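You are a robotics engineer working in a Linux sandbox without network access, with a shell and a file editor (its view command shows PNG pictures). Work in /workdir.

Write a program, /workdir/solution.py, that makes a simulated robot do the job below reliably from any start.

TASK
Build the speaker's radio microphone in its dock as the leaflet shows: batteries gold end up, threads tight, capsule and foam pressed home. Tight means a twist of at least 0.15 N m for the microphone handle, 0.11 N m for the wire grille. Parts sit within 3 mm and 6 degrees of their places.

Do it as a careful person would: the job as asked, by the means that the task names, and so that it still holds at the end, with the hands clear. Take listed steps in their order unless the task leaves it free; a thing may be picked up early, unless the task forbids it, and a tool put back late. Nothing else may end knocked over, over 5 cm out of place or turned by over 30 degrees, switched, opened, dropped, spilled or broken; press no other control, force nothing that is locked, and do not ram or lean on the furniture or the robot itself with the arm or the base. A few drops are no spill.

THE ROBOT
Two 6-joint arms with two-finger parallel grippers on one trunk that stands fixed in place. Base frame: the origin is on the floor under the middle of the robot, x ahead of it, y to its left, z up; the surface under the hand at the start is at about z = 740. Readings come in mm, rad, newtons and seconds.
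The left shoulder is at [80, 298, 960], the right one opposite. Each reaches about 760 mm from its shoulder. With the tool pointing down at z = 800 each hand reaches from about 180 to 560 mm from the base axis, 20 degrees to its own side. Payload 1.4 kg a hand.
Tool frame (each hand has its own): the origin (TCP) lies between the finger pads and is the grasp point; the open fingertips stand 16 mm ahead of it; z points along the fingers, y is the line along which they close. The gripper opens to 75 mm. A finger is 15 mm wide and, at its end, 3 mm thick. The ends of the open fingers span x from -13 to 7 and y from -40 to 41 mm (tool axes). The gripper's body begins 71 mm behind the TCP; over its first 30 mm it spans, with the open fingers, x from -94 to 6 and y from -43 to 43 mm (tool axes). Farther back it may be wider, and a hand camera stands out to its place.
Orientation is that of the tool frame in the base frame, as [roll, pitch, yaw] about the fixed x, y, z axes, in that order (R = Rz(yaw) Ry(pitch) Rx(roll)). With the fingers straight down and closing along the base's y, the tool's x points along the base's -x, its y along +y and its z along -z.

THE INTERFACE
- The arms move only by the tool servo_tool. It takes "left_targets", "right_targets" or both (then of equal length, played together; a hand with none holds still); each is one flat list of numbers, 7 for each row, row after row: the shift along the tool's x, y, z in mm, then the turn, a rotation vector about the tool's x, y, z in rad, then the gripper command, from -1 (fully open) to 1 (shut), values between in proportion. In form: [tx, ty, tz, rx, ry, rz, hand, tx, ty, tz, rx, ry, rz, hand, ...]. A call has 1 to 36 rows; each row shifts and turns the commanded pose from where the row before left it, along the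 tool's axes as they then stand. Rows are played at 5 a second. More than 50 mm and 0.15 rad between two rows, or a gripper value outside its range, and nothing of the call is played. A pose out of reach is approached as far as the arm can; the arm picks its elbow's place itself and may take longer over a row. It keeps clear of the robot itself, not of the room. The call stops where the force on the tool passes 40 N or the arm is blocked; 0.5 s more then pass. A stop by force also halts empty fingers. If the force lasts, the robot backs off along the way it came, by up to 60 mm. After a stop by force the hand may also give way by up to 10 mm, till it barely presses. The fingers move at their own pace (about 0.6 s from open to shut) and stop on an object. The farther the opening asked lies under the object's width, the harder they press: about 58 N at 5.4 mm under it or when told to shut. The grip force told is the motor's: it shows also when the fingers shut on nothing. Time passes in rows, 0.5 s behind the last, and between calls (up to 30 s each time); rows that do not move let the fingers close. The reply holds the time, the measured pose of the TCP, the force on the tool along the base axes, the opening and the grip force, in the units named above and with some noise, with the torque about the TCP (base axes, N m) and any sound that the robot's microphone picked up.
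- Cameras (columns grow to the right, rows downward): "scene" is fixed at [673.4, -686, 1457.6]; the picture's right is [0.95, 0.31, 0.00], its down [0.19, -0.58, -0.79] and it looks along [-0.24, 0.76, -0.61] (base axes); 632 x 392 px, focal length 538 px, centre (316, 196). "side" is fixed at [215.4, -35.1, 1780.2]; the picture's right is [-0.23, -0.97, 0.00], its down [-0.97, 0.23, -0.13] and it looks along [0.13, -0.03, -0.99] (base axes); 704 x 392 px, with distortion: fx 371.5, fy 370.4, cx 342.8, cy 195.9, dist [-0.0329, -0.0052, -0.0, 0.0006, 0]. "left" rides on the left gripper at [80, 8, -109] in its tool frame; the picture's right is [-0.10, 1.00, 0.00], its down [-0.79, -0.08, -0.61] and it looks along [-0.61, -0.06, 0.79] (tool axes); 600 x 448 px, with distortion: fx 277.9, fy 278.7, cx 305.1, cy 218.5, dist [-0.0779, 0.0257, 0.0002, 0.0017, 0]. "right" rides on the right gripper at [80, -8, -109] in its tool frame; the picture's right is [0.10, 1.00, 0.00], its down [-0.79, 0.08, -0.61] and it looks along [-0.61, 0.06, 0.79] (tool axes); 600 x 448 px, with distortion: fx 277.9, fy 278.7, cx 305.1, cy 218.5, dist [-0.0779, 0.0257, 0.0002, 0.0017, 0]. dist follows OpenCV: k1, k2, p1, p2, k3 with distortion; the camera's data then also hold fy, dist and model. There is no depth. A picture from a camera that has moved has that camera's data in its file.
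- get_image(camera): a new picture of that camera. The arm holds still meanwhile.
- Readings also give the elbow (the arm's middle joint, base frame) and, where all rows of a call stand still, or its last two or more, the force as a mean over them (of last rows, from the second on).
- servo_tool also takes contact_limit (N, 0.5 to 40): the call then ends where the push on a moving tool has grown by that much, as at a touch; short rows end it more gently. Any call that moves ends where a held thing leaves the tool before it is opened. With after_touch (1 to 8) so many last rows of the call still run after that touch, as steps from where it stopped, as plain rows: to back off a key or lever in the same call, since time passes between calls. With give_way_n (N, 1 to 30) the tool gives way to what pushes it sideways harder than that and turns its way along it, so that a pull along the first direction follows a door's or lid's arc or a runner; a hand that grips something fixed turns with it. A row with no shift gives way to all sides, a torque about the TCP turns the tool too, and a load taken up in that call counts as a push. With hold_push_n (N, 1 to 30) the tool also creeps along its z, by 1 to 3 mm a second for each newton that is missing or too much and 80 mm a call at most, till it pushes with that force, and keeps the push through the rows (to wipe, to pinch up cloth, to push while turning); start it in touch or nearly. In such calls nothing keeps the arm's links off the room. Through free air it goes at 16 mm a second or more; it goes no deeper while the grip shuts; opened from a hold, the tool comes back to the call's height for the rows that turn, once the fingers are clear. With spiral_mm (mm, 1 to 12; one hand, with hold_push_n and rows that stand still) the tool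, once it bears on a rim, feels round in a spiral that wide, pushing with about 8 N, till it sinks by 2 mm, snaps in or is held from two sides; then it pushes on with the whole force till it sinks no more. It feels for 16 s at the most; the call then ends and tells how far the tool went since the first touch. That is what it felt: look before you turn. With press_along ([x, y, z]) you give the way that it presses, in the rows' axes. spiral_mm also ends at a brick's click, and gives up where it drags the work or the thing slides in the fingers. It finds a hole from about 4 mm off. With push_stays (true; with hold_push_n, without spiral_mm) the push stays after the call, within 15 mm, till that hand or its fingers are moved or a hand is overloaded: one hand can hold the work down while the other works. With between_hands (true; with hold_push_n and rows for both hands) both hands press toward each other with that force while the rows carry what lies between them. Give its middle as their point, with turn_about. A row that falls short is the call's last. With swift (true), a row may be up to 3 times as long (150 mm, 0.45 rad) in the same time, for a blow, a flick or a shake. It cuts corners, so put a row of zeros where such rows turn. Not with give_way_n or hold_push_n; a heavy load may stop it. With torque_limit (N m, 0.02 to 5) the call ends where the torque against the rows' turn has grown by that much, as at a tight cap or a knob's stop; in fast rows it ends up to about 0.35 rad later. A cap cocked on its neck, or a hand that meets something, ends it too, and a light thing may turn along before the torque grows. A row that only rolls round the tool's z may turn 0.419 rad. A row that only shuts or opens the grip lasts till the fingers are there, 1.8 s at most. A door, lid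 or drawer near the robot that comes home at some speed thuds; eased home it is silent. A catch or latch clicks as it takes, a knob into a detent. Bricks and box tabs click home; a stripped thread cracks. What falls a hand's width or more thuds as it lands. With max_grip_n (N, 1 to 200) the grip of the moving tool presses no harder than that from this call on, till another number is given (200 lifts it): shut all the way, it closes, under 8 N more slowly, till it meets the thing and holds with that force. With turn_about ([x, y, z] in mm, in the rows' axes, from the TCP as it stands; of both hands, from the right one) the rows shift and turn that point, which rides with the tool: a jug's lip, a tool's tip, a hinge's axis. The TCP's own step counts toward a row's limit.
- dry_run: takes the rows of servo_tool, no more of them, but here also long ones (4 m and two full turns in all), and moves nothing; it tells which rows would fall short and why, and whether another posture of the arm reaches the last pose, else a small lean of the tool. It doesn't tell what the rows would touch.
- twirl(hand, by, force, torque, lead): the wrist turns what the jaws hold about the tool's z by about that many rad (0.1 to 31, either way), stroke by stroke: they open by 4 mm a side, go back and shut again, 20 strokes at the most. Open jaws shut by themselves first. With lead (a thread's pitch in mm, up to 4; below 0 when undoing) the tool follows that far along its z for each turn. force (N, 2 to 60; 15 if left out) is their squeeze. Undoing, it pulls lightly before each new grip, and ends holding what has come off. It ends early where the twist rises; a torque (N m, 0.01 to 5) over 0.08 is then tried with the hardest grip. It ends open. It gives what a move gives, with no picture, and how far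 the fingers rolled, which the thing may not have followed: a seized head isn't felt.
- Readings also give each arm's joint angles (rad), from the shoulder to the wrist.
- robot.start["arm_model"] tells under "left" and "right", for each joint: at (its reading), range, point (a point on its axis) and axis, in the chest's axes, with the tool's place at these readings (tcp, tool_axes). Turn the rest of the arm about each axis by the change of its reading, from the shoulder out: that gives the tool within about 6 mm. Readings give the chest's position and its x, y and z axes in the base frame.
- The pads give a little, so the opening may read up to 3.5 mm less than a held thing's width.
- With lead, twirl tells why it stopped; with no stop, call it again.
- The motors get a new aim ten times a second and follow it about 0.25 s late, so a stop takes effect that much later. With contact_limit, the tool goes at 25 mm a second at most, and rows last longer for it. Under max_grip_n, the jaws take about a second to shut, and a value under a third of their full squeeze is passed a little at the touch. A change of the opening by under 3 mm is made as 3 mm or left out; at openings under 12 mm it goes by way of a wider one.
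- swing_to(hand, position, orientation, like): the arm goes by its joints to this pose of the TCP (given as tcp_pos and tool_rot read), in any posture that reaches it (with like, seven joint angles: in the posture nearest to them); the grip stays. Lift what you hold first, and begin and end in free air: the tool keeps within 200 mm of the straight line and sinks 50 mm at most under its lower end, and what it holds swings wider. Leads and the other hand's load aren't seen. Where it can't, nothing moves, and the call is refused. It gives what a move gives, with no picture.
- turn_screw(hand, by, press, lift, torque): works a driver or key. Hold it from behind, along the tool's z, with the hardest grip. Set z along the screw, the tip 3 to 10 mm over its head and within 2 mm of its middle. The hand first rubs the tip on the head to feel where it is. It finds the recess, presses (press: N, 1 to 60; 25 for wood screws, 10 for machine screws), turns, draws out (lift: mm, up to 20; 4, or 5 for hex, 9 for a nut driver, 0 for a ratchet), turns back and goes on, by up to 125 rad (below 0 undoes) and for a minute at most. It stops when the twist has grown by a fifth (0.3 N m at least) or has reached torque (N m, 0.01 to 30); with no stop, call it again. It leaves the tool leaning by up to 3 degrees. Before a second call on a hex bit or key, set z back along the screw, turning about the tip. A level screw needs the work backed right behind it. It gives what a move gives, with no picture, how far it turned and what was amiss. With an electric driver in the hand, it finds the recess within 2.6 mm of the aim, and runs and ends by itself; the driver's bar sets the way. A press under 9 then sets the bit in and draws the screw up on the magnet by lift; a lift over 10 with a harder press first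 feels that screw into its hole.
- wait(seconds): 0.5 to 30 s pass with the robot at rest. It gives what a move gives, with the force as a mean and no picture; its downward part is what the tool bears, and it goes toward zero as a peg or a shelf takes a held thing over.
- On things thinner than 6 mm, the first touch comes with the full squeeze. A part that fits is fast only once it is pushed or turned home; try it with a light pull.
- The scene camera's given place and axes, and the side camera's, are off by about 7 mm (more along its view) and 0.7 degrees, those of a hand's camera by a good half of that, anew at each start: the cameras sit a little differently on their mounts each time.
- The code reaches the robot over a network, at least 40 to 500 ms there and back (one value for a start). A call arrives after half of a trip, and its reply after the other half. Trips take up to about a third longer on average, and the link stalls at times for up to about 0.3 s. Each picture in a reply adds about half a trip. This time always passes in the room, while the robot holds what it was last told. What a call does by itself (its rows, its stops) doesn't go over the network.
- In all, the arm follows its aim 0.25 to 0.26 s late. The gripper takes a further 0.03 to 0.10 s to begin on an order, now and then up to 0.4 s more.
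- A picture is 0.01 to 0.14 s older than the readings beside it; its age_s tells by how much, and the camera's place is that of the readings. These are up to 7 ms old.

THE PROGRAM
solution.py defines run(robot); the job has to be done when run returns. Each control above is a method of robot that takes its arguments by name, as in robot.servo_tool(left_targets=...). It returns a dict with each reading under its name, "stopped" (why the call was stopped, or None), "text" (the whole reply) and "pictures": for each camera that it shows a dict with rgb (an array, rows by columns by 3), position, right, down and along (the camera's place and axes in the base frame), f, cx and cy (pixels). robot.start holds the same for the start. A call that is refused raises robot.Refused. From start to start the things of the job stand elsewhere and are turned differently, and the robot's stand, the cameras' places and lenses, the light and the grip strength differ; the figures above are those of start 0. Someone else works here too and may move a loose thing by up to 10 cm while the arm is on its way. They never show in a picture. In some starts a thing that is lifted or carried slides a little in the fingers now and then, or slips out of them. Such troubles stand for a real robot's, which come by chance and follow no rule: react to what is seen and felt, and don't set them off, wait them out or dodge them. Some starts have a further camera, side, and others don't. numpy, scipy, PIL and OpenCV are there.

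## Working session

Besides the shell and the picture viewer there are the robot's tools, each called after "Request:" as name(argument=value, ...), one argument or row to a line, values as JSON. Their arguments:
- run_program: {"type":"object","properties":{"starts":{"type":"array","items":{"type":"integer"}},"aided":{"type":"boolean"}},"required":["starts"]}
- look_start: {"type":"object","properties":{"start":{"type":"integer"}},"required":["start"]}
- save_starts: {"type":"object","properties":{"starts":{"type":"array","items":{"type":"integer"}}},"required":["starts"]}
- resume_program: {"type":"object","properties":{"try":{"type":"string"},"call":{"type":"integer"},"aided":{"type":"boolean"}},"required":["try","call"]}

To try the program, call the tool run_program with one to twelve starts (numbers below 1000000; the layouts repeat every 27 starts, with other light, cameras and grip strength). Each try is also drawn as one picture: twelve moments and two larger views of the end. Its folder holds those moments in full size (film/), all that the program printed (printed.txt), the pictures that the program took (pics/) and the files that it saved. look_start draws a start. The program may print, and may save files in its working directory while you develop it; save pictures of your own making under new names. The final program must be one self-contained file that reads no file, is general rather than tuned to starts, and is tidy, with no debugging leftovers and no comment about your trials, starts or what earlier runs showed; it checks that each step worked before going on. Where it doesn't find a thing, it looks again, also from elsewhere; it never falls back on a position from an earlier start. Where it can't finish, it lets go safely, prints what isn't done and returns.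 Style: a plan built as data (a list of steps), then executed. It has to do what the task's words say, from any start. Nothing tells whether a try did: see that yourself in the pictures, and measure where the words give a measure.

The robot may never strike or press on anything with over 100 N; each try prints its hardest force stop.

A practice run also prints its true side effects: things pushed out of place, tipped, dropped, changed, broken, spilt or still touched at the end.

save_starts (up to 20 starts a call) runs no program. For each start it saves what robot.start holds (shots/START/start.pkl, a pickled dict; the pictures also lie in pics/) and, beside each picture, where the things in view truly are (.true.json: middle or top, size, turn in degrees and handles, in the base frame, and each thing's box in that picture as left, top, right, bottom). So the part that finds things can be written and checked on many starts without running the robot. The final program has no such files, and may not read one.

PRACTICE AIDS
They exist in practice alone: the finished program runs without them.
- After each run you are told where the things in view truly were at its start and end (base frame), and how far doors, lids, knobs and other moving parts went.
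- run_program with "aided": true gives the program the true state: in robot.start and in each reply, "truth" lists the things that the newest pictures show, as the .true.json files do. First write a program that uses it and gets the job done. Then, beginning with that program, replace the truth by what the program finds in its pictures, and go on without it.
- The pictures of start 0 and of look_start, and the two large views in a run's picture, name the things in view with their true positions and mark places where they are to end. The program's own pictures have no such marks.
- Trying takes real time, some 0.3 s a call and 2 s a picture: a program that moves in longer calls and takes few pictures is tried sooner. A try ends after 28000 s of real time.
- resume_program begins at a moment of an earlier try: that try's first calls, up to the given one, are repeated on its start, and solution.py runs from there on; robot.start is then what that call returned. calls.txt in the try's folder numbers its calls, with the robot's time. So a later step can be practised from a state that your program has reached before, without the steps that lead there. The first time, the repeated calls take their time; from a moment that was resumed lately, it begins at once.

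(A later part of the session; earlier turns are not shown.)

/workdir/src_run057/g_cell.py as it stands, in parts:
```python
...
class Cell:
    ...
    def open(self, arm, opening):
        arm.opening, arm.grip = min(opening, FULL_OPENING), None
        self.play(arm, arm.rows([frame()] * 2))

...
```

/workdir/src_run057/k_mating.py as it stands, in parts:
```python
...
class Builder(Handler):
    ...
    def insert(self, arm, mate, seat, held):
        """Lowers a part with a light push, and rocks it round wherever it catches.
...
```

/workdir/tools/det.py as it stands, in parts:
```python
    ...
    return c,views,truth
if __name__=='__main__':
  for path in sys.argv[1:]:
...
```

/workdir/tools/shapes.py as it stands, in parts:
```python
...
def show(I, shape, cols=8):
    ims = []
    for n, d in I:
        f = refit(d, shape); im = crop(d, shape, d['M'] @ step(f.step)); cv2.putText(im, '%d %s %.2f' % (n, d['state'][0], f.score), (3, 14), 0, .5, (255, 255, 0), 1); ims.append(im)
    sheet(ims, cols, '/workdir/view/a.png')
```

```bash
cd /workdir; cat src/f_arm.py src/g_cell.py
```

```text
# ---------------------------------------------------------------- an arm and its hand

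MOUNTS = {'left': frame([80.2, 8., -109.4], rot([-.4963, -.5472, 1.6014])),
          'right': frame([80.2, -7.9, -108.4], rot([-.5334, -.4836, 1.4152]))}
FULL_OPENING = 75.
MOST_SAG = .18
DEAD_BAND = np.array([3, 13, 4, 2, 3.5, 4.5]) * 1e-3
STIFFNESS = np.array([80, 80, 80, 10, 10, 10])
OFFSET_DOUBT = np.array([12, 15, 15, 60, 25, 45]) * 1e-3
SAG, SAG_DOUBT = np.array([0, 1, 1, 8, 8, 0]) * 1e-3, np.array([0, 2, 3, 6, 6, 6]) * 1e-3
SLOP = np.array([1.8, 1, 1, 1.5, 1.5, 2]) * 1e-3
LEANS = frame(R=rot([size * axis for size in (0, .015, .03, .06, .1, .15, .22, .3)
                     for axis in (*turn(Z, np.arange(8) * np.pi / 4)[:, :3, 0], Z, -Z)]))


class Setback(Exception):
    """An attempt failed in a way that another attempt may mend."""


def hand_balls(opening):
    """Spheres that fill the hand, in tool axes: x, y, z, radius."""
    balls = [(x, y, -86, 16) for x in (-79, -56, -32, -9) for y in (-28, 0, 28)]
    balls += [(-44, 0, -120, 31), (-44, 0, -160, 34), (86, 0, -117, 24)] + [(x, 0, -120, 8) for x in (5, 25, 45)]
    for z, back, inner, r in ((13.7, -5.7, 0, 1.5), (7, -12, .2, 2.1), (-1, -19, .4, 2.7), (-11, -28, .7, 3.5),
                              (-22, -39, 1.5, 5), (-35, -51, 2.5, 7), (-50, -70, 3.6, 10), (-63, -94, 3.6, 13)):
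        for x in np.linspace(back + r, 6.7 - r, 2 if z > 10 else 3 if z > -5 else 4):
            balls += [(x, side * (opening / 2 + inner + r), z, r) for side in (-1, 1)]
    return np.array(balls, float)


class Arm:
    """Joint angles `q` here are the links' true angles; `reading` is what the motors tell."""

    def __init__(self, name, start, belief):
        self.name, self.belief, self.side = name, belief, 1 if name == 'left' else -1
        self.chain = Chain(start['arm_model'][name], start['chest position'])
        self.base = Thing(belief, 'base')
        self.base.put(None, frame(self.chain.foot), [12, 10, 6, .008, .012, .002])
        self.slot = belief.enrol(self, 18)
        belief.cov[self.slot, self.slot] = np.diag(np.r_[OFFSET_DOUBT, SAG_DOUBT, SLOP] ** 2)
        self.errors, self.usual_weight = np.r_[np.zeros(6), SAG, np.zeros(6)], self.chain.weight(self.chain.at)
        self.camera = Thing(belief, 'camera')
        self.camera.put(self, MOUNTS[name], [2.5, 2.5, 4.5, .005, .005, .005])
        self.fingers = {side: Thing(belief, 'finger', shape, frame(), self) for side, shape in FINGERS.items()}
        self.palm = Thing(belief, 'palm', PALM, frame(), self)
        self.reading, self.camera_offsets, self.woods = self.chain.at, [], []
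        self.load, self.grip, self.opening = None, None, FULL_OPENING
        self.read(start)
        self.has_crept(start['pictures'][name])
        self.aim, self.lag, self.droop, self.adrift = self.reading, np.zeros(6), np.zeros(6), False

    def read(self, reply):
        name = self.name
        self.width, self.force = reply[name + '_gripper_width'], np.array(reply[name + '_force'])
        self.twist = reply[name + '_ft_torque'][2]
        self.told = frame(reply[name + '_tcp_pos'], Rotation.from_euler('xyz', reply[name + '_tool_rot']).as_matrix())
        for side, thing in self.fingers.items():
            thing.pose = frame([0, side * self.width / 2, 0])
        joints, finer = np.array(reply[name + '_joint angles'])[JOINTS], self.chain.ik(self.told)
        self.moved_to(finer if np.abs(finer - joints).max() < .01 else joints)

    def holds(self):
        """Tells whether the fingers stand about as far apart as what they were shut on is wide."""
        return -self.grip.give < self.width - self.grip.width < 5

    def miss(self, goal):
        """How far the hand is off a goal; with a load it is the foot of that which counts, and less so its height."""
        if self.load:
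            return norm(unstep(inv(goal @ self.load.pose) @ self.load.world()) * [1, 1, .4, 45, 45, 25])
        return norm(unstep(inv(goal) @ self.pose) * [1, 1, 1, 60, 60, 40])

    def has_crept(self, data):
        """Tells from the camera's place whether the arm has crept since the last reading."""
        axes = rot(rotvec(np.transpose([data['right'], data['down'], data['along']])))
        told = frame(data['position'], axes) @ inv(MOUNTS[self.name])
        self.camera_offsets.append((told - self.told)[:3, 3])
        told = frame(-np.median(self.camera_offsets, 0)) @ told
        return norm(unstep(inv(self.told) @ told) * [1, 1, 1, 150, 150, 150]) > 1.3

    def moved_to(self, reading):
        """The slop in the joints is drawn anew, the more so the farther they went."""
        keep, slop = np.ones(len(self.belief.cov)), np.arange(self.slot.stop - 6, self.slot.stop)
        moved = np.abs(reading - self.reading).max()
        keep[slop] = np.exp(-moved / .4 - min(moved / .05, .15))
        self.errors = self.errors * keep[self.slot]
        self.belief.cov *= np.outer(keep, keep)
        self.belief.cov[slop, slop] += (1 - keep[slop] ** 2) * SLOP ** 2
        self.reading, self.weight = reading, self.chain.weight(reading) - self.usual_weight
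        self.correct(np.zeros(len(keep)))

    def error(self, weight):
        return self.errors[:6] + self.errors[6:12] * weight + self.errors[12:]

    def correct(self, change):
        self.errors = self.errors + change[self.slot]
        self.q = self.reading + self.error(self.weight)
        self.stand = self.base.pose @ frame(-self.chain.foot)
        self.pose, self.twists = self.fk(self.q), adjoint(self.stand) @ self.chain.twists(self.q)

    def world(self):
        return self.pose

    def jacobian(self):
        J = self.base.jacobian()
        J[:, self.slot] = np.c_[self.twists, self.twists * self.weight, self.twists]
        return J

    def fk(self, q):
        return self.stand @ self.chain.fk(q)

    def ik(self, T):
        return self.chain.ik(inv(self.stand) @ T)

    def room(self, q):
        return self.chain.room(q - self.errors[:6])

    def reach(self, T):
        """The joint angles for a tool pose, which is leant a little if it lies just out of reach."""
        q = self.ik(frame(T[:3, 3]) @ LEANS @ frame(R=T[:3, :3]))
        fine = self.room(q) > .005
        if not fine.any():
            raise Setback(f'the {self.name} hand does not reach')
        return q[fine.argmax()]

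    def balls(self, q, opening):
        """Centres of the spheres that fill the hand and the links, and their radii."""
        chain, hand = self.chain, hand_balls(opening)
        L, P = [self.stand @ T for T in chain.links(q)], chain.points
        limbs = [(3, chain.wrist + 62 * chain.axes[4], 42), (3, P[3], 52)]
        limbs += [(2, P[2] + t * (P[3] - P[2]), 42) for t in (0, .25, .5, .75)]
        limbs += [(1, P[1] + t * (P[2] - P[1]), 42) for t in (-.15, .1, .35, .6)]
        centres = np.concatenate([apply(L[5] @ chain.tool, hand[:, :3]),
                                  np.stack([apply(L[k], c) for k, c, _ in limbs], -2)], -2)
        return centres, np.r_[hand[:, 3], [r for _, _, r in limbs]]

    def load_points(self):
        return apply(self.load.pose, self.load.shape.skin) if self.load else None

    def sag(self, q, weight):
        """The angle by which the hand sinks under that weight, N."""
        L, P = self.chain.links(q), self.chain.points
        tcp = (L[5] @ self.chain.tool)[..., :3, 3]
        return weight * sum(norm((tcp - apply(L[i], P[i]))[..., :2]) / STIFFNESS[i] for i in (1, 2, 3)) / 1000

    def burden(self):
        return self.load.shape.weight if self.load else 0

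    def has_only_sagged(self, goal):
        """Stretched far out, the arm may count as blocked though it hangs freely near its goal."""
        return np.abs(goal - self.q).max() < .05 and norm(self.force) < 5

    def halt(self):
        """After a stop the command stands where the arm stood, and the arm has since sunk under what it bears."""
        self.aim, self.adrift = self.reading + self.strain(self.reading, 0 * Z) * (self.force[2] < -5), True

    def strain(self, q, push):
        """How far the aims must lie off the joints to bear the load and to push with that force, N."""
        tool = self.chain.fk(q)
        pose, middle = (tool @ self.load.pose, self.load.shape.middle) if self.load else (tool, np.zeros(3))
        lift = self.burden() * Z
        wrench = np.r_[lift + push, np.cross(apply(pose, middle), lift) + np.cross(pose[:3, 3], push)]
        return self.chain.twists(q).T @ wrench / 1000 / STIFFNESS

    def aims(self, path, pace=1., push=0.):
        """The motors' aims, row by row, along a path of joint angles, with friction and droop allowed for.

        `push` is a force downward, or a force vector for each point of the path. The straighter the elbow, the
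        longer the arm creeps on, so the last aim is held for that long.
        """
        out, at, lag = [], self.reading, self.lag
        pushes = np.broadcast_to(push if np.ndim(push) else -push * Z, (len(path), 3))
        for q, push in zip(path, pushes):
            goal = q - self.error(self.chain.weight(q) - self.usual_weight)
            lag = np.where(np.abs(goal - at) > .0025, DEAD_BAND * np.sign(goal - at), lag)
            first, last = out[-1] if out else self.aim, goal + lag + self.droop + self.strain(goal, push)
            T = self.chain.fk(np.linspace(first, last, 9))
            shift = norm(np.diff(T[:, :3, 3], axis=0)).max() * 8
            angle = norm(rotvec((inv(T[:-1]) @ T[1:])[:, :3, :3])).max() * 8
            out += list(np.linspace(first, last, int(max(shift / 40, angle / .135) / pace) + 2)[1:])
            at = goal
        creep = int(min(1.2 / (at[2] - STRAIGHT) ** 2 - .8, 12))
        return np.array(out + out[-1:] * creep), lag

    def rows(self, poses):
        grip = float(np.clip(1 - 2 * self.opening / FULL_OPENING, -1, 1))
        return [[*map(float, unstep(inv(a) @ b)), grip] for a, b in zip(poses, poses[1:])]
# ---------------------------------------------------------------- the robot at its table

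PARTS = ['dock', 'barrel', 'battery', 'battery', 'handle', 'six-sided ring', 'channel ring', 'capsule', 'grille',
         'foam']
FIXTURES = ['cell holder', 'capsule holder']
SHELF = Shape([block(250, 920, 790, 865, 45)])
HIGH_BENDS = (0, 1.7, 1.35), (.1, 1.25, 1.1), (.5, .85, .8)


class Cell:
    """Moves the arms clear of what is known, and keeps the belief up to date from pictures."""

    def __init__(self, robot):
        self.robot, self.belief = robot, Belief()
        self.arms = [Arm(name, robot.start, self.belief) for name in ('left', 'right')]
        self.things = [Thing(self.belief, name, SHAPES[name]) for name in PARTS + FIXTURES]
        self.dock, self.parts = self.things[0], self.things[:len(PARTS)]
        self.shelf = Thing(self.belief, 'shelf', SHELF, frame())
        self.low, self.high = np.array([150., -450.]), np.array([480., 450.])
        self.reply, self.heard, self.active, self.first_views = robot.start, '', self.arms[0], []

    def other(self, arm):
        return self.arms[arm is self.arms[0]]

    def known(self):
        return [t for t in self.things if t.known]

    def stack(self):
        return [t for t in self.known() if t.name == 'dock' or t.stacked]

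    def call(self, control, **arguments):
        try:
            self.reply = getattr(self.robot, control)(**arguments)
        except self.robot.Refused as refusal:
            raise Setback(f'a call was refused: {refusal}') from None
        self.heard += str(self.reply.get('heard', ''))
        for arm in self.arms:
            arm.read(self.reply)
        return self.reply

    def play(self, arm, rows, **options):
        """Plays rows; tells why they stopped, or None."""
        self.active = arm
        for i in range(0, len(rows), 36):
            flat = [number for row in rows[i:i + 36] for number in row]
            stopped = self.call('servo_tool', **{arm.name + '_targets': flat}, **options)['stopped']
            if stopped:
                arm.halt()
                return stopped
        return None

    def anchor(self, arm):
        """A stop leaves the commanded pose in doubt; a swing to where the arm stands sets it anew."""
        arm.halt()
        T, arm.droop, arm.adrift = arm.chain.fk(arm.aim), np.zeros(6), False
        self.call('swing_to', hand=arm.name, position=T[:3, 3].tolist(), like=np.insert(arm.aim, 2, 0).tolist(),
                  orientation=Rotation.from_matrix(T[:3, :3]).as_euler('xyz').tolist())

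    def follow(self, arm, path, pace=1., free=True, push=0., **options):
        """Moves along joint angles. In free air, what the arm misses its goal by is learnt as droop."""
        aims, lag = arm.aims(path, pace, push)
        stopped = self.play(arm, arm.rows(arm.chain.fk(np.vstack([arm.aim, aims]))), **options)
        arm.lag = lag
        if not stopped:
            arm.aim = aims[-1]
            miss = path[-1] - arm.q
            if free and np.abs(miss).max() > .2:
                arm.halt()
                raise Setback(f'the {arm.name} arm did not arrive')
            if free and arm.force[2] < 4:
                arm.droop = np.clip(arm.droop + np.where(np.abs(miss) > .012, .9, .4) * miss, -.06, .06)
        elif 'torque' not in stopped and not ('blocked' in stopped and arm.has_only_sagged(path[-1])):
            raise Setback(f'the {arm.name} arm was stopped: {stopped}')

    def slide(self, arm, goal, pace=1., **options):
        """Moves the tool along a straight line."""
        start = arm.world()
        swing = rotvec(goal[:3, :3] @ start[:3, :3].T)
        t = np.linspace(0, 1, int(max(norm((goal - start)[:3, 3]) / 20, norm(swing) / .2)) + 2)[1:, None]
        poses = frame(start[:3, 3] + t * (goal - start)[:3, 3], rot(t * swing) @ start[:3, :3])
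        self.follow(arm, [arm.reach(T) for T in poses], pace, **options)

    def settle(self, arm, goal, within=1.5, tries=3):
        for _ in range(tries):
            if arm.miss(goal) > within:
                self.follow(arm, [arm.reach(goal)])

    def open(self, arm, opening):
        arm.opening, arm.grip = min(opening, FULL_OPENING), None
        self.play(arm, arm.rows([frame()] * 2))

    def clasp(self, arm, grip):
        arm.opening, arm.grip = 0, grip
        self.play(arm, arm.rows([frame()] * 2), max_grip_n=grip.force)

    def clearance(self, arm, q, opening, ignore=(), load=None, alone=False):
        """The least gap, mm, between the arm in each posture and everything else; `load` is points in tool axes."""
        P, r = arm.balls(q, opening)
        hand, own = slice(0, len(r) - 10), slice(len(r) - 4, len(r))
        gaps = [(norm(P[:, hand, None] - P[:, None, own]) - r[hand, None] - r[own]).min((1, 2))]
        if load is not None:
            P, r = np.concatenate([apply(arm.fk(q), load), P], 1), np.r_[np.zeros(len(load)), r]
        if not alone:
            other = self.other(arm)
            Q, s = other.balls(other.q, other.width)
            Q, s, big = Q[s > 9], s[s > 9], r > 9
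            gaps.append((norm(P[:, big, None] - Q) - r[big, None] - s).min((1, 2)) - 25)
        x, y, height = P[..., 0], P[..., 1], P[..., 2] - TABLE
        field = [self.low, self.high] + [t.middle()[:2] + 8 * X[:2] for t in self.parts if t.known and not t.parent]
        (_, right), (back, left) = np.min(field, 0), np.max(field, 0)
        beside = np.maximum(right - y, y - left)
        field = np.min([(back + 15 + .7 * height - x) * .8, np.maximum(60 - beside, height - 90)], 0)
        gaps += [(field - r).min(1), (SHELF.gap(P) - r)[:, :-4].min(1)]
        gaps.append((height - r * np.where(r > 4, 1.4, 1))[:, r > 0].min(1) * 2 + 6)
        for thing in self.things:
            if thing.known and thing not in ignore and thing is not arm.load:
                gaps.append((thing.shape.gap(apply(inv(thing.world()), P)) - r).min(1))
        return np.min(gaps, 0)

    def back_off(self, arm):
        """Lifts the hand straight up till it and its load are clear."""
        Q = arm.ik(raised(arm.world(), np.arange(0, 130, 10)))
        Q = Q[np.cumprod(arm.room(Q) > -.02) > 0]
        if len(Q) > 1:
            clear = self.clearance(arm, Q, arm.width, load=arm.load_points()) > 15
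            self.follow(arm, Q[:max(clear.argmax() if clear.any() else len(Q), 2) + 1], .4, free=False)

    def route(self, arm, goal):
        """The shortest clear way by the joints to that posture, over up to two stops."""
        start, opening, load = arm.q, max(arm.width, arm.opening), arm.load_points()
        stops = []
        for q in (start, goal):
            T = arm.fk(q)
            inward = unit((arm.base.pose[:3, 3] - T[:3, 3]) * [1, 1, 0])
            stops += [arm.ik(frame(up * Z + back * inward) @ T)
                      for up, back in ((50, 0), (110, 0), (170, 0), (0, 70), (70, 70), (140, 140), (50, -60))]
            stops += [np.r_[q[0], *bends, np.pi / 2, q[5]] for bends in HIGH_BENDS]
        most_sag = max(MOST_SAG, *arm.sag(np.array([start, goal]), arm.burden()))
        stops = [q for q in stops if arm.room(q) > .02 and arm.sag(q, arm.burden()) <= most_sag]
        ways = [[]] + [[a] for a in stops] + [[a, b] for a in stops for b in stops if a is not b]
        ways = [np.array([start, *way, goal]) for way in ways]
        ends = self.clearance(arm, np.array([start, goal]), opening, load=load)
        best, best_slack = None, -np.inf
        for way in sorted(ways, key=lambda w: norm(np.diff(w, axis=0) * [1, 1, 1, .6, .6, .3]).sum()):
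            Q = np.vstack([np.linspace(a, b, int(np.abs((b - a) * [1, 1, 1, .6, .6, .4]).max() / .04) + 2)
                           for a, b in zip(way, way[1:])])
            P = arm.fk(Q)[:, :3, 3]
            need = np.min([0 * P[:, 0] + 30, *(ends[i] - 3 + .2 * norm(P - P[i]) for i in (0, -1))], 0)
            slack = (self.clearance(arm, Q, opening, load=load) - need).min()
            if load is not None:
                L = apply(arm.fk(Q), load)
                overhang = self.low[0] - 15 - L[..., 0].mean(1).min()
                slack = min(slack, (L[..., 2].min(1) - TABLE - need + 10).min(), -min(overhang / 10, 10))
            if slack > best_slack:
                best, best_slack = way[1:], slack
            if slack >= 0:
                break
        if best_slack < -12:
            raise Setback(f'the {arm.name} arm has no clear way')
        return best

    def travel(self, arm, goal):
        if arm.adrift:
            self.anchor(arm)
        self.follow(arm, self.route(arm, goal), .45 if arm.load else 1)

    def park(self, arm):
        above_base = frame(arm.base.pose[:3, 3] * [1, 1, 0] + 1010 * Z)
        goal = arm.ik(above_base @ turn(Z, .9 * arm.side) @ frame(240 * X) @ DOWN)
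        if np.abs(goal - arm.q).max() > .2:
            self.travel(arm, goal)

    def bodies(self):
        return [*self.things, self.shelf] + [body for arm in self.arms for body in (arm.palm, *arm.fingers.values())]

    def look(self, arm):
        """Takes a picture and fuses all that is recognised in it."""
        for _ in range(4):
            data = self.robot.get_image(camera=arm.name)['pictures'][arm.name]
            if not arm.has_crept(data):
                break
            self.call('wait', seconds=.5)
        view = View(Picture(data, arm.woods), arm.camera, self.bodies())
        if not arm.load:
            for thing in arm.fingers.values():
                fit = view.fit(thing)
                if fit and fit.score > .6:
                    view.adopt(thing, fit)
        view.align(self.things)
        for thing in sorted(self.known(), key=lambda t: -t.shape.size / norm(apply(view.placed(t), t.shape.middle))):
            view.track(thing)
        return view
```

```bash
cd /workdir; for s in 1003 1012 1024 1009; do echo == $s; grep -n -B7 -A2 swing runs/056_start$s/calls.txt | cut -d: -f2- | cut -d- -f2- | tr '\n' ';'; echo; grep -c get_image runs/056_start$s/calls.txt; ls runs/056_start$s/pics/*.png | wc -l; done; cat runs/056_start1009/pics/051_left.json | head -40; head -3 runs/056_start1009/calls.txt
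```

```text
== 1003
318 562.8 s get_image;319 565.0 s servo_tool;320 565.8 s servo_tool;321 566.6 s servo_tool;322 567.4 s servo_tool;323 567.5 s get_image;324 569.2 s servo_tool;325 570.1 s swing_to;326 578.0 s servo_tool;327 579.4 s servo_tool;-;393 718.8 s servo_tool;394 719.6 s servo_tool;395 720.4 s servo_tool;396 721.4 s servo_tool;397 722.3 s servo_tool;398 723.9 s servo_tool;399 724.0 s get_image;400 725.3 s swing_to;401 728.4 s servo_tool;402 728.5 s get_image;-;574 1050.0 s servo_tool;575 1051.0 s servo_tool;576 1051.9 s servo_tool;577 1052.9 s servo_tool;578 1053.7 s servo_tool;579 1055.1 s servo_tool;580 1055.2 s get_image;581 1056.8 s swing_to;582 1060.8 s servo_tool;583 1060.9 s get_image;
171
175
== 1012
34 90.8 s servo_tool;35 92.4 s servo_tool;36 94.0 s servo_tool;37 94.3 s get_image;38 96.1 s servo_tool;39 97.4 s servo_tool;40 99.6 s servo_tool;41 100.8 s swing_to;42 103.0 s servo_tool;43 103.4 s get_image;-;184 403.4 s servo_tool;185 404.5 s servo_tool;186 405.7 s servo_tool;187 407.4 s servo_tool;188 408.7 s servo_tool;189 410.6 s servo_tool;190 411.1 s get_image;191 412.7 s swing_to;192 416.0 s servo_tool;193 416.5 s get_image;-;240 512.0 s get_image;241 514.1 s servo_tool;242 516.1 s servo_tool;243 516.6 s get_image;244 519.6 s servo_tool;245 521.0 s servo_tool;246 522.9 s servo_tool;247 524.1 s swing_to;248 530.1 s servo_tool;249 534.4 s servo_tool;-;419 940.8 s servo_tool;420 942.1 s servo_tool;421 943.2 s servo_tool;422 944.5 s servo_tool;423 945.6 s servo_tool;424 947.4 s servo_tool;425 947.9 s get_image;426 949.8 s swing_to;427 956.0 s servo_tool;428 956.4 s get_image;
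128
132
== 1024
36 87.7 s servo_tool;37 90.4 s servo_tool;38 92.8 s servo_tool;39 93.0 s get_image;40 96.1 s servo_tool;41 97.7 s servo_tool;42 102.4 s servo_tool;43 103.4 s swing_to;44 113.6 s servo_tool;45 114.6 s servo_tool;-;183 359.1 s servo_tool;184 360.1 s servo_tool;185 361.0 s servo_tool;186 362.6 s servo_tool;187 362.8 s get_image;188 364.0 s wait;189 364.1 s get_image;190 365.4 s swing_to;191 373.6 s servo_tool;192 374.7 s servo_tool;-;340 656.4 s servo_tool;341 657.5 s servo_tool;342 658.3 s servo_tool;343 659.4 s servo_tool;344 660.2 s servo_tool;345 661.7 s servo_tool;346 661.8 s get_image;347 666.2 s swing_to;348 671.7 s servo_tool;349 675.4 s servo_tool;
100
104
== 1009

65
69
{"position": [155.9, 148.1, 976.3], "right": [0.3164, 0.9485, 0.0141], "down": [0.8693, -0.2959, 0.396], "along": [0.3798, -0.113, -0.9182], "f": 277.9, "cx": 305.1, "cy": 218.5, "fy": 278.7, "dist": [-0.0779, 0.0257, 0.0002, 0.0017, 0], "model": "radial", "age_s": 0.115}1 3.9 s servo_tool
2 5.2 s servo_tool
3 5.5 s get_image
```

```bash
cd /workdir; cat src/h_finding.py
```

```text
# ---------------------------------------------------------------- finding things

SURVEY = [(290, 330, 980, 0, 0), (420, 340, 980, 15, 25), (380, 400, 980, -70, 10), (440, 190, 960, -40, 28),
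          (400, 30, 950, -15, 25), (280, 30, 960, -55, 0), (270, 170, 970, 15, -3)]
SWEEPS = [((0, 0, 0), 0), ((25, 40, -15), 30), ((25, -40, -15), -25)]
SLOPES = {'dock': [0], 'barrel': [0, 90, 180], 'battery': [0, 90, 180], 'handle': [90, 0, 180], 'six-sided ring': [0],
          'channel ring': [0], 'capsule': [90, 180, 0], 'grille': [0, 79, 100, 119, 140, 159, 180],
          'foam': [0, 90, 120, 150, 180], 'cell holder': [0], 'capsule holder': [0]}
REVERSIBLE = ['barrel', 'battery', 'handle', 'capsule']
DEPTH = 220
FROM_ABOVE = (SPINS[::2, None, None] @ turn(Y, np.radians([[0], [-20], [-40]])) @ DOWN @ SPINS[::6]).reshape(-1, 4, 4)
Sighting = namedtuple('Sighting', 'score name view pixel attitude level')


def resting(shape, place, attitude=np.eye(4)):
    """The pose on the table with that attitude and the shape's middle over `place`."""
    lowest = apply(attitude, shape.points - shape.middle)[:, 2].min()
    return frame([*place[:2], TABLE - lowest]) @ attitude @ frame(-shape.middle)


def attitudes(name, perched):
    """The ways in which a thing may rest on the table or on something else, each as a list of its turns."""
    shape = SHAPES[name]
    for slope in np.radians(range(0, 181 if shape.height > 10 else 91, 18) if perched else SLOPES[name]):
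        if np.sin(slope) < .01:
            yield turn(Z, np.radians(np.arange(0, 360 / shape.folds, 12) if shape.folds else [0])) @ turn(Y, slope)
        else:
            rolls = turn(Z, np.arange(4) * np.pi / 2 / shape.folds if shape.folds else [0])
            yield (SPINS[:, None] @ turn(Y, slope) @ rolls).reshape(-1, 4, 4)


def rivals(thing, attitude):
    """The attitudes that may be mistaken for that one: end for end or, with a ball that seems to lie, upright."""
    if thing.name in REVERSIBLE:
        return [attitude @ DOWN]
    return [frame()] if thing.shape.ball and attitude[2, 2] < .9 else []


class Finder(Cell):
    """Finds things as patches of their colour that nothing known explains, and vets each find in other pictures."""

    def missing(self):
        return [t for t in self.things if t.pose is None]

    def recall(self, view):
        view.camera.parent.moved_to(view.reading)

    def return_to_now(self):
        for arm in self.arms:
            arm.read(self.reply)

    def under(self, view, pixel, shape, attitude, level=None):
        """The pose whose middle shows at that pixel, resting on the table or with the middle at that level."""
        C = view.camera.world()
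        ray = C[:3, :3] @ view.picture.ray(pixel)
        lowest = apply(resting(shape, (0, 0), attitude), shape.middle)[2]
        lift = max(level - lowest, 0) if level else 0
        return raised(resting(shape, C[:3, 3] + ray * (lowest + lift - C[2, 3]) / min(ray[2], -.05), attitude), lift)

    def explained(self, view, bodies):
        """The pixels that those bodies cover."""
        mask = np.zeros(view.picture.classes.shape, np.uint8)
        for body in bodies:
            for solid in body.shape.solids if body.known else ():
                P = apply(view.placed(body), solid.points)
                P = P[P[:, 2] > .5 * norm(P[:, :2])]
                if len(P) > 2:
                    cv2.fillConvexPoly(mask, cv2.convexHull(np.round(view.picture.pixel(P)).astype(np.int32)), 1)
        return cv2.dilate(mask, np.ones((5, 5), np.uint8)) > 0

    def novel(self, view):
        """The pixels that have changed since the first picture from about there; all of them if none was taken."""
        twins = [v for v in self.first_views if v.camera is view.camera and norm(v.reading - view.reading) < .12]
        if not twins:
            return True
        old, pic, C = twins[0], view.picture, view.camera.world()
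        rays = pic.ray(np.stack(np.meshgrid(*(np.arange(3.5, n, 8) for n in pic.size)), -1)) @ C[:3, :3].T
        P = C[:3, 3] + rays * (TABLE - C[2, 3]) / np.minimum(rays[..., 2:], -.2)
        self.recall(old)
        uv = cv2.resize(old.picture.pixel(apply(inv(old.camera.world()), P)), tuple(map(int, pic.size)))
        self.recall(view)
        now, then = (np.log(cv2.GaussianBlur(rgb.astype(np.float32), (0, 0), 1) + 15)
                     for rgb in (pic.rgb, pic.sample(old.picture.rgb, uv)))
        now, square = now - np.median(now - then, (0, 1)), np.ones((5, 5), np.uint8)
        change = np.maximum(cv2.erode(then, square) - now, now - cv2.dilate(then, square)).max(2)
        return cv2.morphologyEx((change > .12).astype(np.uint8), cv2.MORPH_CLOSE, square, iterations=2) > 0

    def blobs(self, picture, shape, free):
        """The boxes round patches of a shape's colours. Grey runs into white paper, so its dark part counts too."""
        mask = np.isin(picture.classes, shape.colours[shape.colours != OTHER]) & free
        masks, light, square, boxes = [mask], picture.tones[..., 0], np.ones((3, 3), np.uint8), np.zeros((0, 4))
        if GREY in shape.colours and mask.any():
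            masks.append(mask & (light < .7 * np.percentile(light[mask], 90)))
        for mask in masks:
            mask = cv2.morphologyEx(mask.astype(np.uint8), cv2.MORPH_CLOSE, square)
            if shape.radius > 20:
                mask = cv2.morphologyEx(mask, cv2.MORPH_OPEN, square)
            for *box, area in cv2.connectedComponentsWithStats(mask)[2][1:]:
                if area >= 20 and (np.abs(boxes - box).max(1) > max(box[2:]) / 4).all():
                    boxes = np.vstack([boxes, box])
        return boxes

    def patches(self, view, name, free):
        """The middles of the patches that have about the colour and size of that thing."""
        shape, pic, eye = SHAPES[name], view.picture, view.camera.world()[:3, 3]
        for u, v, w, h in self.blobs(pic, shape, free):
            pixel = np.array([u + (w - 1) / 2, v + (h - 1) / 2])
            middle = apply(self.under(view, pixel, shape, frame()), shape.middle)
            corners = unit(pic.ray(pixel + np.array([[-w, 0], [w, 0], [0, -h], [0, h]]) / 2))
            span = norm(corners[::2] - corners[1::2]).max() * norm(middle - eye)
            fits = .7 * min(shape.size, 2 * shape.radius) < span < 2.6 * shape.size
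            if fits and 120 < middle[0] < 820 and abs(middle[1]) < 620:
                yield pixel

    def sight(self, view, name, pixel, level=None):
        """The pose of that thing which fits best round a pixel."""
        shape, to_camera, found = SHAPES[name], inv(view.camera.world()), []
        sigma = [3, 3, 10, .15, .15, .15] if level else [3, 3, 5, .05, .05, .15]
        for rank, turns in enumerate(attitudes(name, level)):
            W = self.under(view, pixel, shape, turns[0], level)
            blockers, middle, tries = view.blockers(shape, to_camera @ W), apply(W, shape.middle), []
            reach = int(min(3 + .35 * shape.size * view.picture.focal[0] / apply(to_camera, middle)[2], 25))
            for attitude in turns:
                line = view.outline(shape, to_camera @ frame(middle) @ attitude @ frame(-shape.middle), blockers, 4)
                if line and line.share > .5:
                    tries.append((*view.search(line.pixels, line.normals, (reach / 3.5) ** 2 * np.eye(2)), attitude))
            for shift, _, attitude in sorted(tries, key=lambda t: -t[1])[:3]:
                W = self.under(view, pixel + shift, shape, attitude, level)
                A = adjoint(inv(W) @ frame(apply(W, shape.middle)))
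                fit = view.fit_shape(shape, to_camera @ W, blockers, A * np.square(sigma) @ A.T)
                if fit and fit.count > 20:
                    W = W @ step(fit.step)
                    found.append(Sighting(fit.score * fit.share ** .5 * (.93 if rank and not level else 1), name, view,
                                          view.picture.pixel(apply(to_camera @ W, shape.middle)),
                                          frame(R=W[:3, :3]) if level else attitude, level))
        return max(found, key=lambda s: s.score, default=None)

    def vet(self, thing, sighting, views, bar):
        """Takes a sighting or its rival into the belief, whichever fits better, if most pictures bear it out."""
        before, view = self.belief.snapshot(), sighting.view
        best, best_score = before, .55 if sighting.level else bar
        for attitude in (sighting.attitude, *rivals(thing, sighting.attitude)):
            self.belief.restore(before)
            self.recall(view)
            thing.lay(self.under(view, sighting.pixel, thing.shape, attitude, sighting.level), 60, .2)
            if sighting.level:
                thing.loosen(thing.spread([0, 0, 8, .15, .15, 0], frame(thing.middle())))
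            view.pin(thing, sighting.pixel, 2)
            scores = []
            for other in sorted(views, key=lambda v: (v.camera is not view.camera, norm(v.reading - view.reading))):
                self.recall(other)
                other.track(thing)
                if other.shows(thing):
                    scores.append(other.seen[thing].score)
            if np.sum(np.array(scores) > bar) >= max(2, .55 * len(scores)) and np.mean(scores) > best_score:
                best, best_score = self.belief.snapshot(), np.mean(scores)
        self.belief.restore(best)

    def hunt(self, views, names):
        """Looks on the table for the missing things of those names."""
        sightings = []
        for view in views:
            self.recall(view)
            free = ~self.explained(view, view.bodies)
            for name in dict.fromkeys(t.name for t in self.missing() if t.name in names):
                sightings += [self.sight(view, name, pixel) for pixel in self.patches(view, name, free)]
        vetted = []
        for s in sorted((s for s in sightings if s and s.score > .4), key=lambda s: -s.score):
            thing = next((t for t in self.missing() if t.name == s.name), None)
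            if thing and vetted.count(thing) < 10:
                self.recall(s.view)
                middles = [apply(s.view.placed(t), t.shape.middle) for t in self.known()]
                if all(norm(np.cross(m, unit(s.view.picture.ray(s.pixel)))) > 12 for m in middles):
                    vetted.append(thing)
                    self.vet(thing, s, views, .45 if s.name in FIXTURES else .52)
        self.return_to_now()

    def crossings(self, views, thing):
        """The likeliest places, on the table or on a thing, where lines of sight to patches of a part's colour meet."""
        lines, places, colours = [], [], set(thing.shape.colours) - {OTHER}
        for view in views:
            self.recall(view)
            alike = [body for body in view.bodies if colours & set(body.shape.colours)]
            pixels = self.patches(view, thing.name, ~self.explained(view, alike) & self.novel(view))
            C = view.camera.world()
            lines += [(C[:3, 3], unit(C[:3, :3] @ view.picture.ray(pixel))) for pixel in pixels]
        for eye, ray in lines:
            P = eye + np.outer((TABLE + np.arange(4, 220, 3) - eye[2]) / min(ray[2], -.05), ray)
            support = sum(np.exp(-(2 * norm(np.cross(P - e, r)) / thing.shape.size) ** 2) for e, r in lines)
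            gaps = [P[:, 2] - TABLE - 15] + [t.shape.gap(apply(inv(t.world()), P)) for t in self.known()]
            support *= np.min(gaps, 0) < thing.shape.size + 5
            support *= ((P[:, :2] > self.low - 100) & (P[:, :2] < self.high + 100)).all(1)
            support *= .3 ** sum(norm(P - lead) < 30 for lead in thing.false_leads)
            places.append((support.max(), P[support.argmax()]))
        self.return_to_now()
        best = []
        for support, place in sorted(places, key=lambda p: -p[0]):
            if support > 1.3 and all(norm(place - other) > 15 for other in best):
                best.append(place)
        return best[:4]

    def sight_jointly(self, views, name, place, perched):
        """The pose of that thing near a place which fits best in the nearest pictures taken together."""
        shape, steps, lookouts, found = SHAPES[name], np.arange(-18, 18.1, 1.5), [], []
        shifts = np.stack(np.meshgrid(steps, steps, steps if perched else [0]), -1).reshape(-1, 3)
        for view in views:
            self.recall(view)
            C, pic = inv(view.camera.world()), view.picture
            middle, blockers = apply(C, place), view.blockers(shape, C @ frame(place - shape.middle))
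            if middle[2] > 50 and pic.inside(pic.pixel(middle), 15) and not view.hidden(middle[None], blockers)[0]:
                offsets = np.round(pic.pixel(apply(C, place + shifts)) - pic.pixel(middle)).astype(int).clip(-40, 40)
                lookouts.append((norm(middle), view, C, blockers, offsets))
        lookouts = sorted(lookouts, key=lambda lookout: lookout[0])[:5]
        for attitude in np.concatenate(list(attitudes(name, perched))) if len(lookouts) > 1 else ():
            W = frame(place) @ attitude @ frame(-shape.middle) if perched else resting(shape, place, attitude)
            total = np.zeros(len(shifts))
            for _, view, C, blockers, offsets in lookouts:
                if line := view.outline(shape, C @ W, blockers, 4):
                    reach = np.abs(offsets).max()
                    fits = cv2.dilate(view.picture.match(line.pixels, line.normals, reach), np.ones((3, 3)))
                    total += fits[offsets[:, 1] + reach, offsets[:, 0] + reach] * line.share ** .5
            _, view, C, _, _ = lookouts[0]
            middle = apply(W, shape.middle) + shifts[total.argmax()]
            found.append(Sighting(total.max() / len(lookouts) * (.9 if perched else 1), name, view,
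                                  view.picture.pixel(apply(C, middle)), attitude, middle[2] if perched else None))
        return max(found, key=lambda s: s.score, default=None)

    def sight_fallen(self, views, thing, place):
        """The best sightings of a part near a place, on the table and on top of something."""
        perches = [True] if place[2] > TABLE + thing.shape.size + 15 else [True, False]
        sightings = [self.sight_jointly(views, thing.name, place, perched) for perched in perches]
        self.return_to_now()
        return sorted((s for s in sightings if s and s.score > .3), key=lambda s: -s.score)

    def hunt_fallen(self, views, thing):
        """Looks for a part that may lie anyhow, or lean or lie on something, and takes close pictures to make sure."""
        leads = [(self.sight_fallen(views, thing, place), place) for place in self.crossings(views, thing)]
        for _, place in sorted((lead for lead in leads if lead[0]), key=lambda lead: -lead[0][0].score)[:2]:
            if thing.pose is None:
                close = self.inspect(place)
                for sighting in self.sight_fallen(views + close, thing, place):
                    if thing.pose is None:
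                        self.vet(thing, sighting, close, .45)
                self.return_to_now()
                thing.false_leads += [place] * (thing.pose is None)

    def sweep(self, shift, yaw):
        """Pictures of the whole table from both hands, at poses that go by the readings and so can be repeated."""
        views = []
        for arm in self.arms:
            self.park(self.other(arm))
            arm.opening = FULL_OPENING
            for x, y, z, heading, tilt in SURVEY:
                T = frame(np.add([x, y * arm.side, z], shift)) @ turn(Z, np.radians(heading + yaw) * arm.side)
                q = arm.chain.ik(T @ turn(Y, -np.radians(tilt)) @ DOWN) + arm.errors[:6]
                if arm.room(q) > .02 and self.clearance(arm, q[None], FULL_OPENING)[0] > 20:
                    self.travel(arm, q)
                    views.append(self.look(arm))
        return views

    def measure_field(self, views):
        """The field is where the things stand, widened to both sides as far as the table shows bare wood."""
        known = self.known()
        middles = np.array([t.middle()[:2] for t in known])
        self.low, self.high = middles.min(0), middles.max(0)
        self.high[0] = max(t.middle()[0] + t.shape.radius * (t.pose[2, 2] > .9) for t in known)
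        xs, ys = np.arange(self.low[0], self.low[0] + DEPTH, 6), np.arange(-480, 480, 6)
        P = np.stack(np.meshgrid(xs, ys, [TABLE]), -1).reshape(-1, 3)
        bare = np.min([t.shape.gap(apply(inv(t.world()), P)) for t in known], 0) < 12
        for view in views:
            self.recall(view)
            Q = apply(inv(view.camera.world()), P)
            uv = view.picture.pixel(Q)
            bare |= (Q[:, 2] > .7 * norm(Q[:, :2])) & view.picture.inside(uv) & (view.picture.class_at(uv) == WOOD)
        ends = np.r_[-480, ys[bare.reshape(len(ys), -1).mean(1) < .9], 480]
        self.low[1] = min(self.low[1], ends[ends < self.low[1]].max(initial=-480) + 12)
        self.high[1] = max(self.high[1], ends[ends > self.high[1]].min(initial=480) - 12)
        self.return_to_now()

    def seek(self, views):
        """One picture does not tell how a fallen grille lies, so it is sought in several at once."""
        for _ in range(2):
            self.hunt(views, set(SHAPES) - {'grille'})
        for thing in self.missing():
            if thing.name in PARTS[1:]:
                self.hunt_fallen(views, thing)

    def survey(self, views, sweeps):
        """Seeks what is missing in those pictures, and then in new ones as long as a part is still missing."""
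        views = list(views)
        self.seek(views)
        for shift, yaw in sweeps:
            if any(thing.pose is None for thing in self.parts):
                views += self.sweep(shift, yaw)
                self.seek(views[-4 * len(SURVEY):])
        return views

    def inspect(self, place):
        """Pictures of a place from as different sides as the nearer arm can take."""
        arm = min(self.arms, key=lambda arm: norm(place - arm.base.pose[:3, 3]))
        self.park(self.other(arm))
        arm.opening = FULL_OPENING
        Q = arm.ik(frame(place) @ FROM_ABOVE @ frame(-140 * Z))
        Q = Q[arm.room(Q) > .05]
        Q = Q[self.clearance(arm, Q, FULL_OPENING) > 25] if len(Q) else Q
        eyes = apply(arm.fk(Q), arm.camera.pose[:3, 3])
        novelty, views = 100 + norm((eyes - place)[:, :2]) / 2, []
        for _ in range(3 * (len(Q) > 0)):
            i = (novelty - 15 * norm(Q - arm.q)).argmax()
            novelty = np.minimum(novelty, norm(eyes - eyes[i]))
            self.travel(arm, Q[i])
            views.append(self.look(arm))
        return views

    def review(self, places):
        """Looks at those places, forgets the things that are not where they were, and seeks them.

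        What sits on a forgotten thing is taken to have gone with it. A joined part counts as loose again only if it
        turns up well away from its seat or, while it is not yet fast, askew.
        """
        views, doubted = [view for place in places for view in self.inspect(place)], []
        for thing in self.known():
            scores = [v.seen[thing].score for v in views if v.shows(thing)]
            if thing.known and scores and np.median(scores) < (.25 if thing.stacked and thing.done else .45):
                doubted.append((thing, thing.parent, thing.pose, thing.world()))
                thing.pose = None
        self.survey(views, SWEEPS)
        for thing, parent, pose, before in doubted:
            if thing.pose is None:
                unmoved = parent or thing.name not in PARTS[1:]
            else:
                moved = norm(thing.middle() - apply(before, thing.shape.middle))
                askew = moved > 4 or abs(thing.world()[:3, 2] @ before[:3, 2]) < .985
                unmoved = parent and moved < 20 and (thing.done or thing.turned or thing.snapped or not askew)
            if unmoved:
                thing.put(parent, pose, [1, 1, 1, .02, .02, .1])
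            elif parent or len(self.stack()) == 1:
                thing.done = False
        for thing in self.things:
            thing.done &= not thing.stacked or thing.parent.done
```

```bash
cd /workdir; cat > tools/upics.py <<'E'
# pictures of an unaided try by call number: upics.py RUN first last [n]
import sys, glob, json, cv2, numpy as np
def index(run):
    calls=[l.split() for l in open(f'/workdir/runs/{run}/calls.txt')]
    imgs=[int(c[0]) for c in calls if c[3]=='get_image']
    files=sorted((f for f in glob.glob(f'/workdir/runs/{run}/pics/*.png') if '/000_' not in f), key=lambda f:int(f.split('/')[-1].split('_')[0]))
    return list(zip(imgs,files))
if __name__=='__main__':
    run,a,b=sys.argv[1],int(sys.argv[2]),int(sys.argv[3]); n=int(sys.argv[4]) if len(sys.argv)>4 else 12
    sel=[(i,f) for i,f in index(run) if a<=i<=b]; sel=[sel[int(k)] for k in np.unique(np.linspace(0,len(sel)-1,n).round())]
    ims=[]
    for i,f in sel:
        im=(255*(cv2.imread(f)/255.)**.7).astype(np.uint8); im=cv2.resize(im,(450,336),interpolation=cv2.INTER_AREA)
        cv2.putText(im,'%d %s'%(i,f.split('_')[-1][0]),(4,18),0,.6,(0,255,255),2); ims.append(im)
    cols=4 if len(ims)>6 else 3
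    while len(ims)%cols: ims.append(0*ims[0])
    cv2.imwrite('/workdir/view/a.png',np.vstack([np.hstack(ims[k:k+cols]) for k in range(0,len(ims),cols)]))
E
rm -f view/a.png; python3 tools/upics.py 056_start1003 255 345 16; python3 - <<'E'
calls=[l.split() for l in open('/workdir/runs/056_start1003/calls.txt')]
print(''.join({'servo_tool':'s','get_image':'I','swing_to':'W','wait':'w'}[c[3]]+(f'[{c[0]}]' if int(c[0])%50==0 else '') for c in calls))
E
```

```text
ssIsIsIsIsIwIsIsIssIsIsIsIsIsIsIssIsssIssIsIsssssI[50]IsIssIssIsIsIssssssssIsIsssIssIsIsIsssssIsIssIssIs[100]IsIsssssssssIsIwIwssIsIsIsIwIsIsIsIsIsIsIsIsIsIsIw[150]IsIsIssIsIsIsIsIsIsIssIsIsIsIsIsIsIsIsIsIsIsIsIssI[200]sIsIsIsIsIsIsIsIsIssIsssIssIssIssssIssssIssssIssss[250]IssssIssssIsssssssssIssssIssssIsssssssssIssssIwIss[300]ssIsssssssssIssssIssssIsWssIsssssIsIsIsIsIsIsIsIss[350]IssIssIsIssIssssssIsssssssssssssssssssssssssssssIW[400]sIssIssIssIssIssssssIssssssIssssssIssssssssIsIssIs[450]sIssIsIsssssssIsIwIsssIssIssIsIssssssssIssssssssss[500]sssIssIssIssIsIssIssssIssIwIsssIssssIssIssssIssIss[550]sssIsssssssssssssssssssssssssIWsIssIssIssIsIsIssss[600]sssIsssssssssssIs
```

View /workdir/view/a.png

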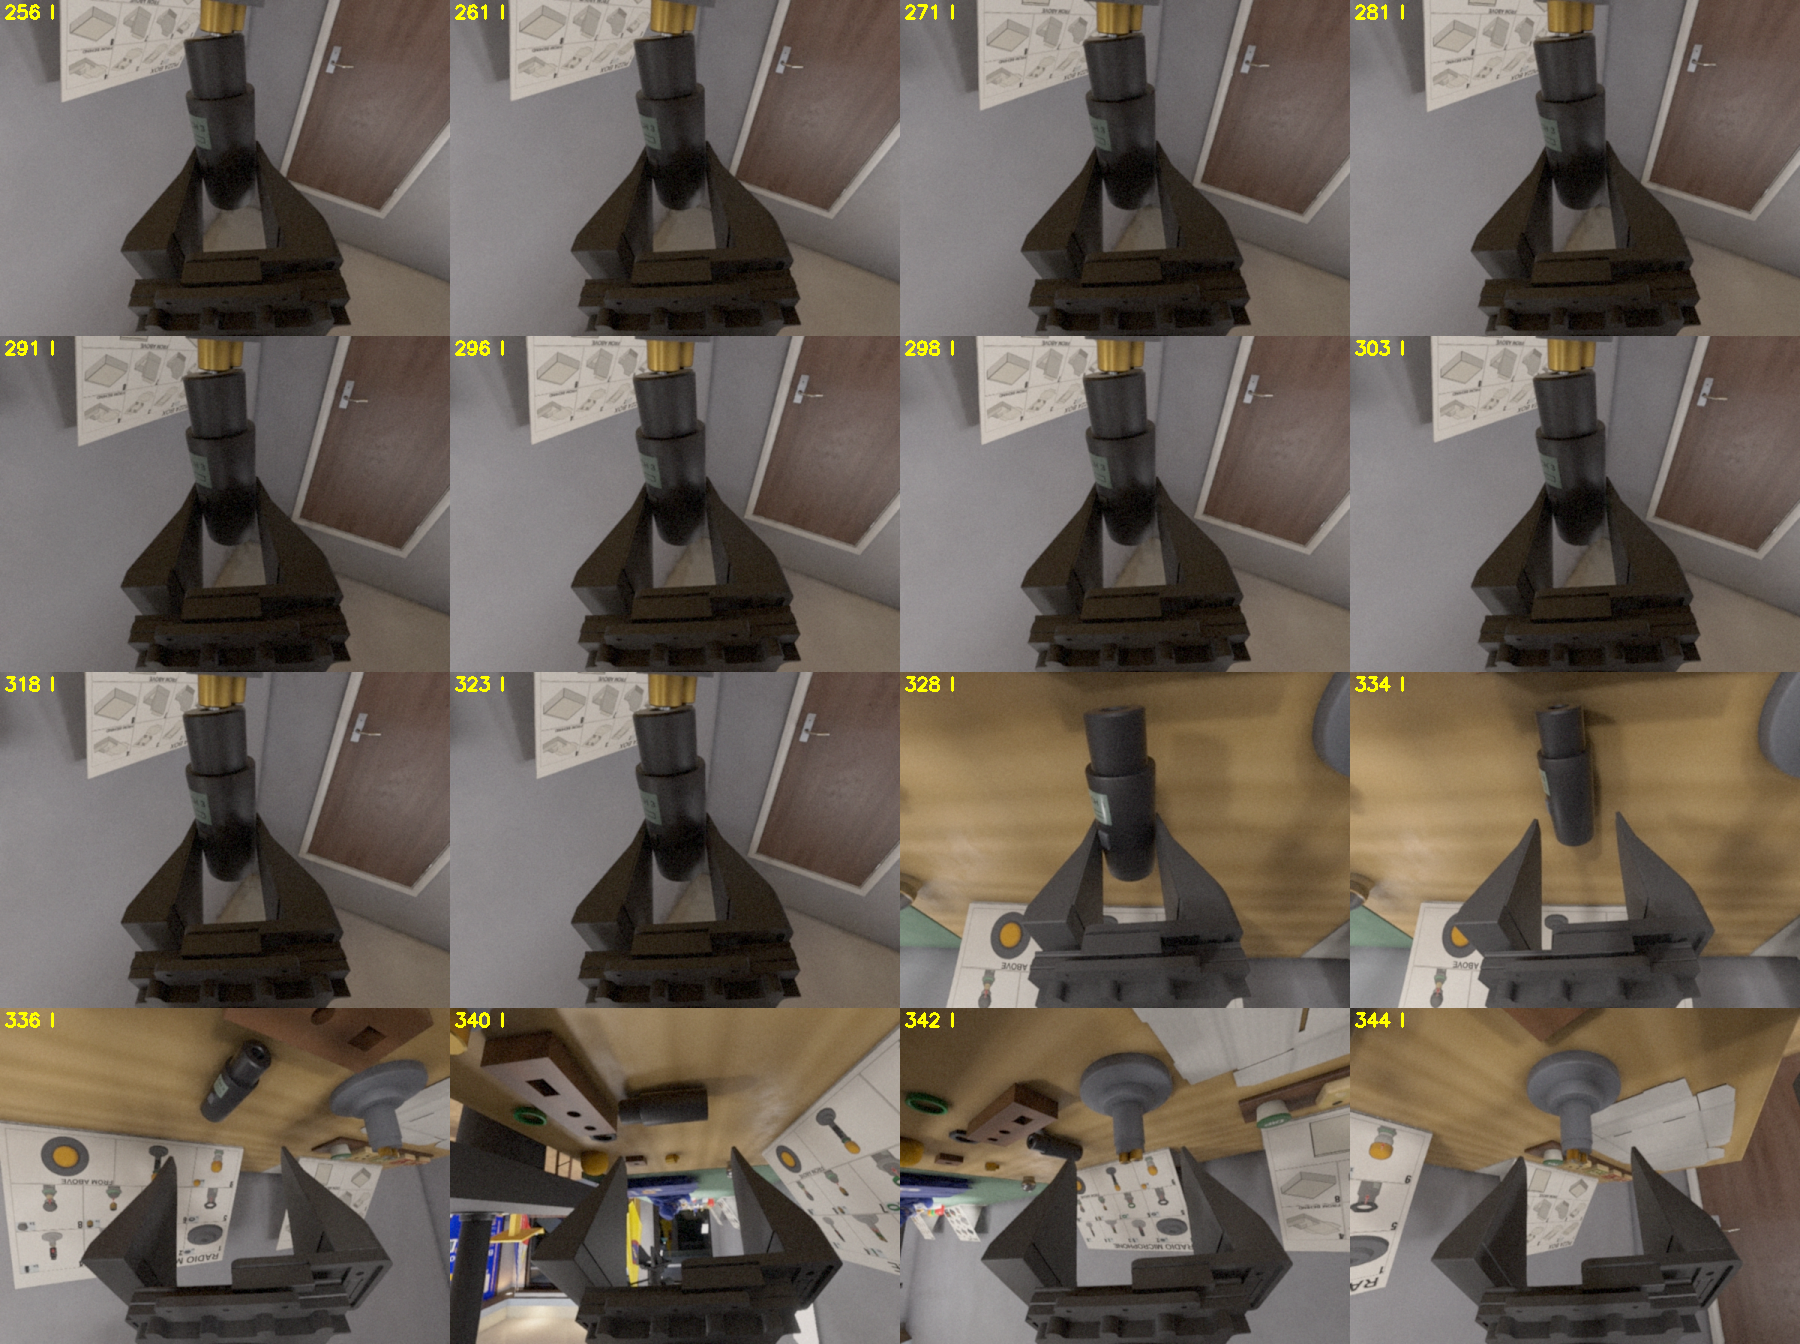

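```bash
cd /workdir; rm -f view/a.png; python3 - <<'E'
import sys; sys.path.insert(0,'tools')
from upics import *
ix=dict(index('056_start1003')); ims=[]
for i in (101,103,113,115,117,121,123,125,127,213,215,217,220,222,226,229):
    if i not in ix: i=min(ix,key=lambda k:abs(k-i))
    im=(255*(cv2.imread(ix[i])/255.)**.7).astype(np.uint8); im=cv2.resize(im,(450,336),interpolation=cv2.INTER_AREA)
    cv2.putText(im,'%d %s'%(i,ix[i].split('_')[-1][0]),(4,18),0,.6,(0,255,255),2); ims.append(im)
cv2.imwrite('view/a.png',np.vstack([np.hstack(ims[k:k+4]) for k in range(0,16,4)]))
E
```

```text
(no output)
```

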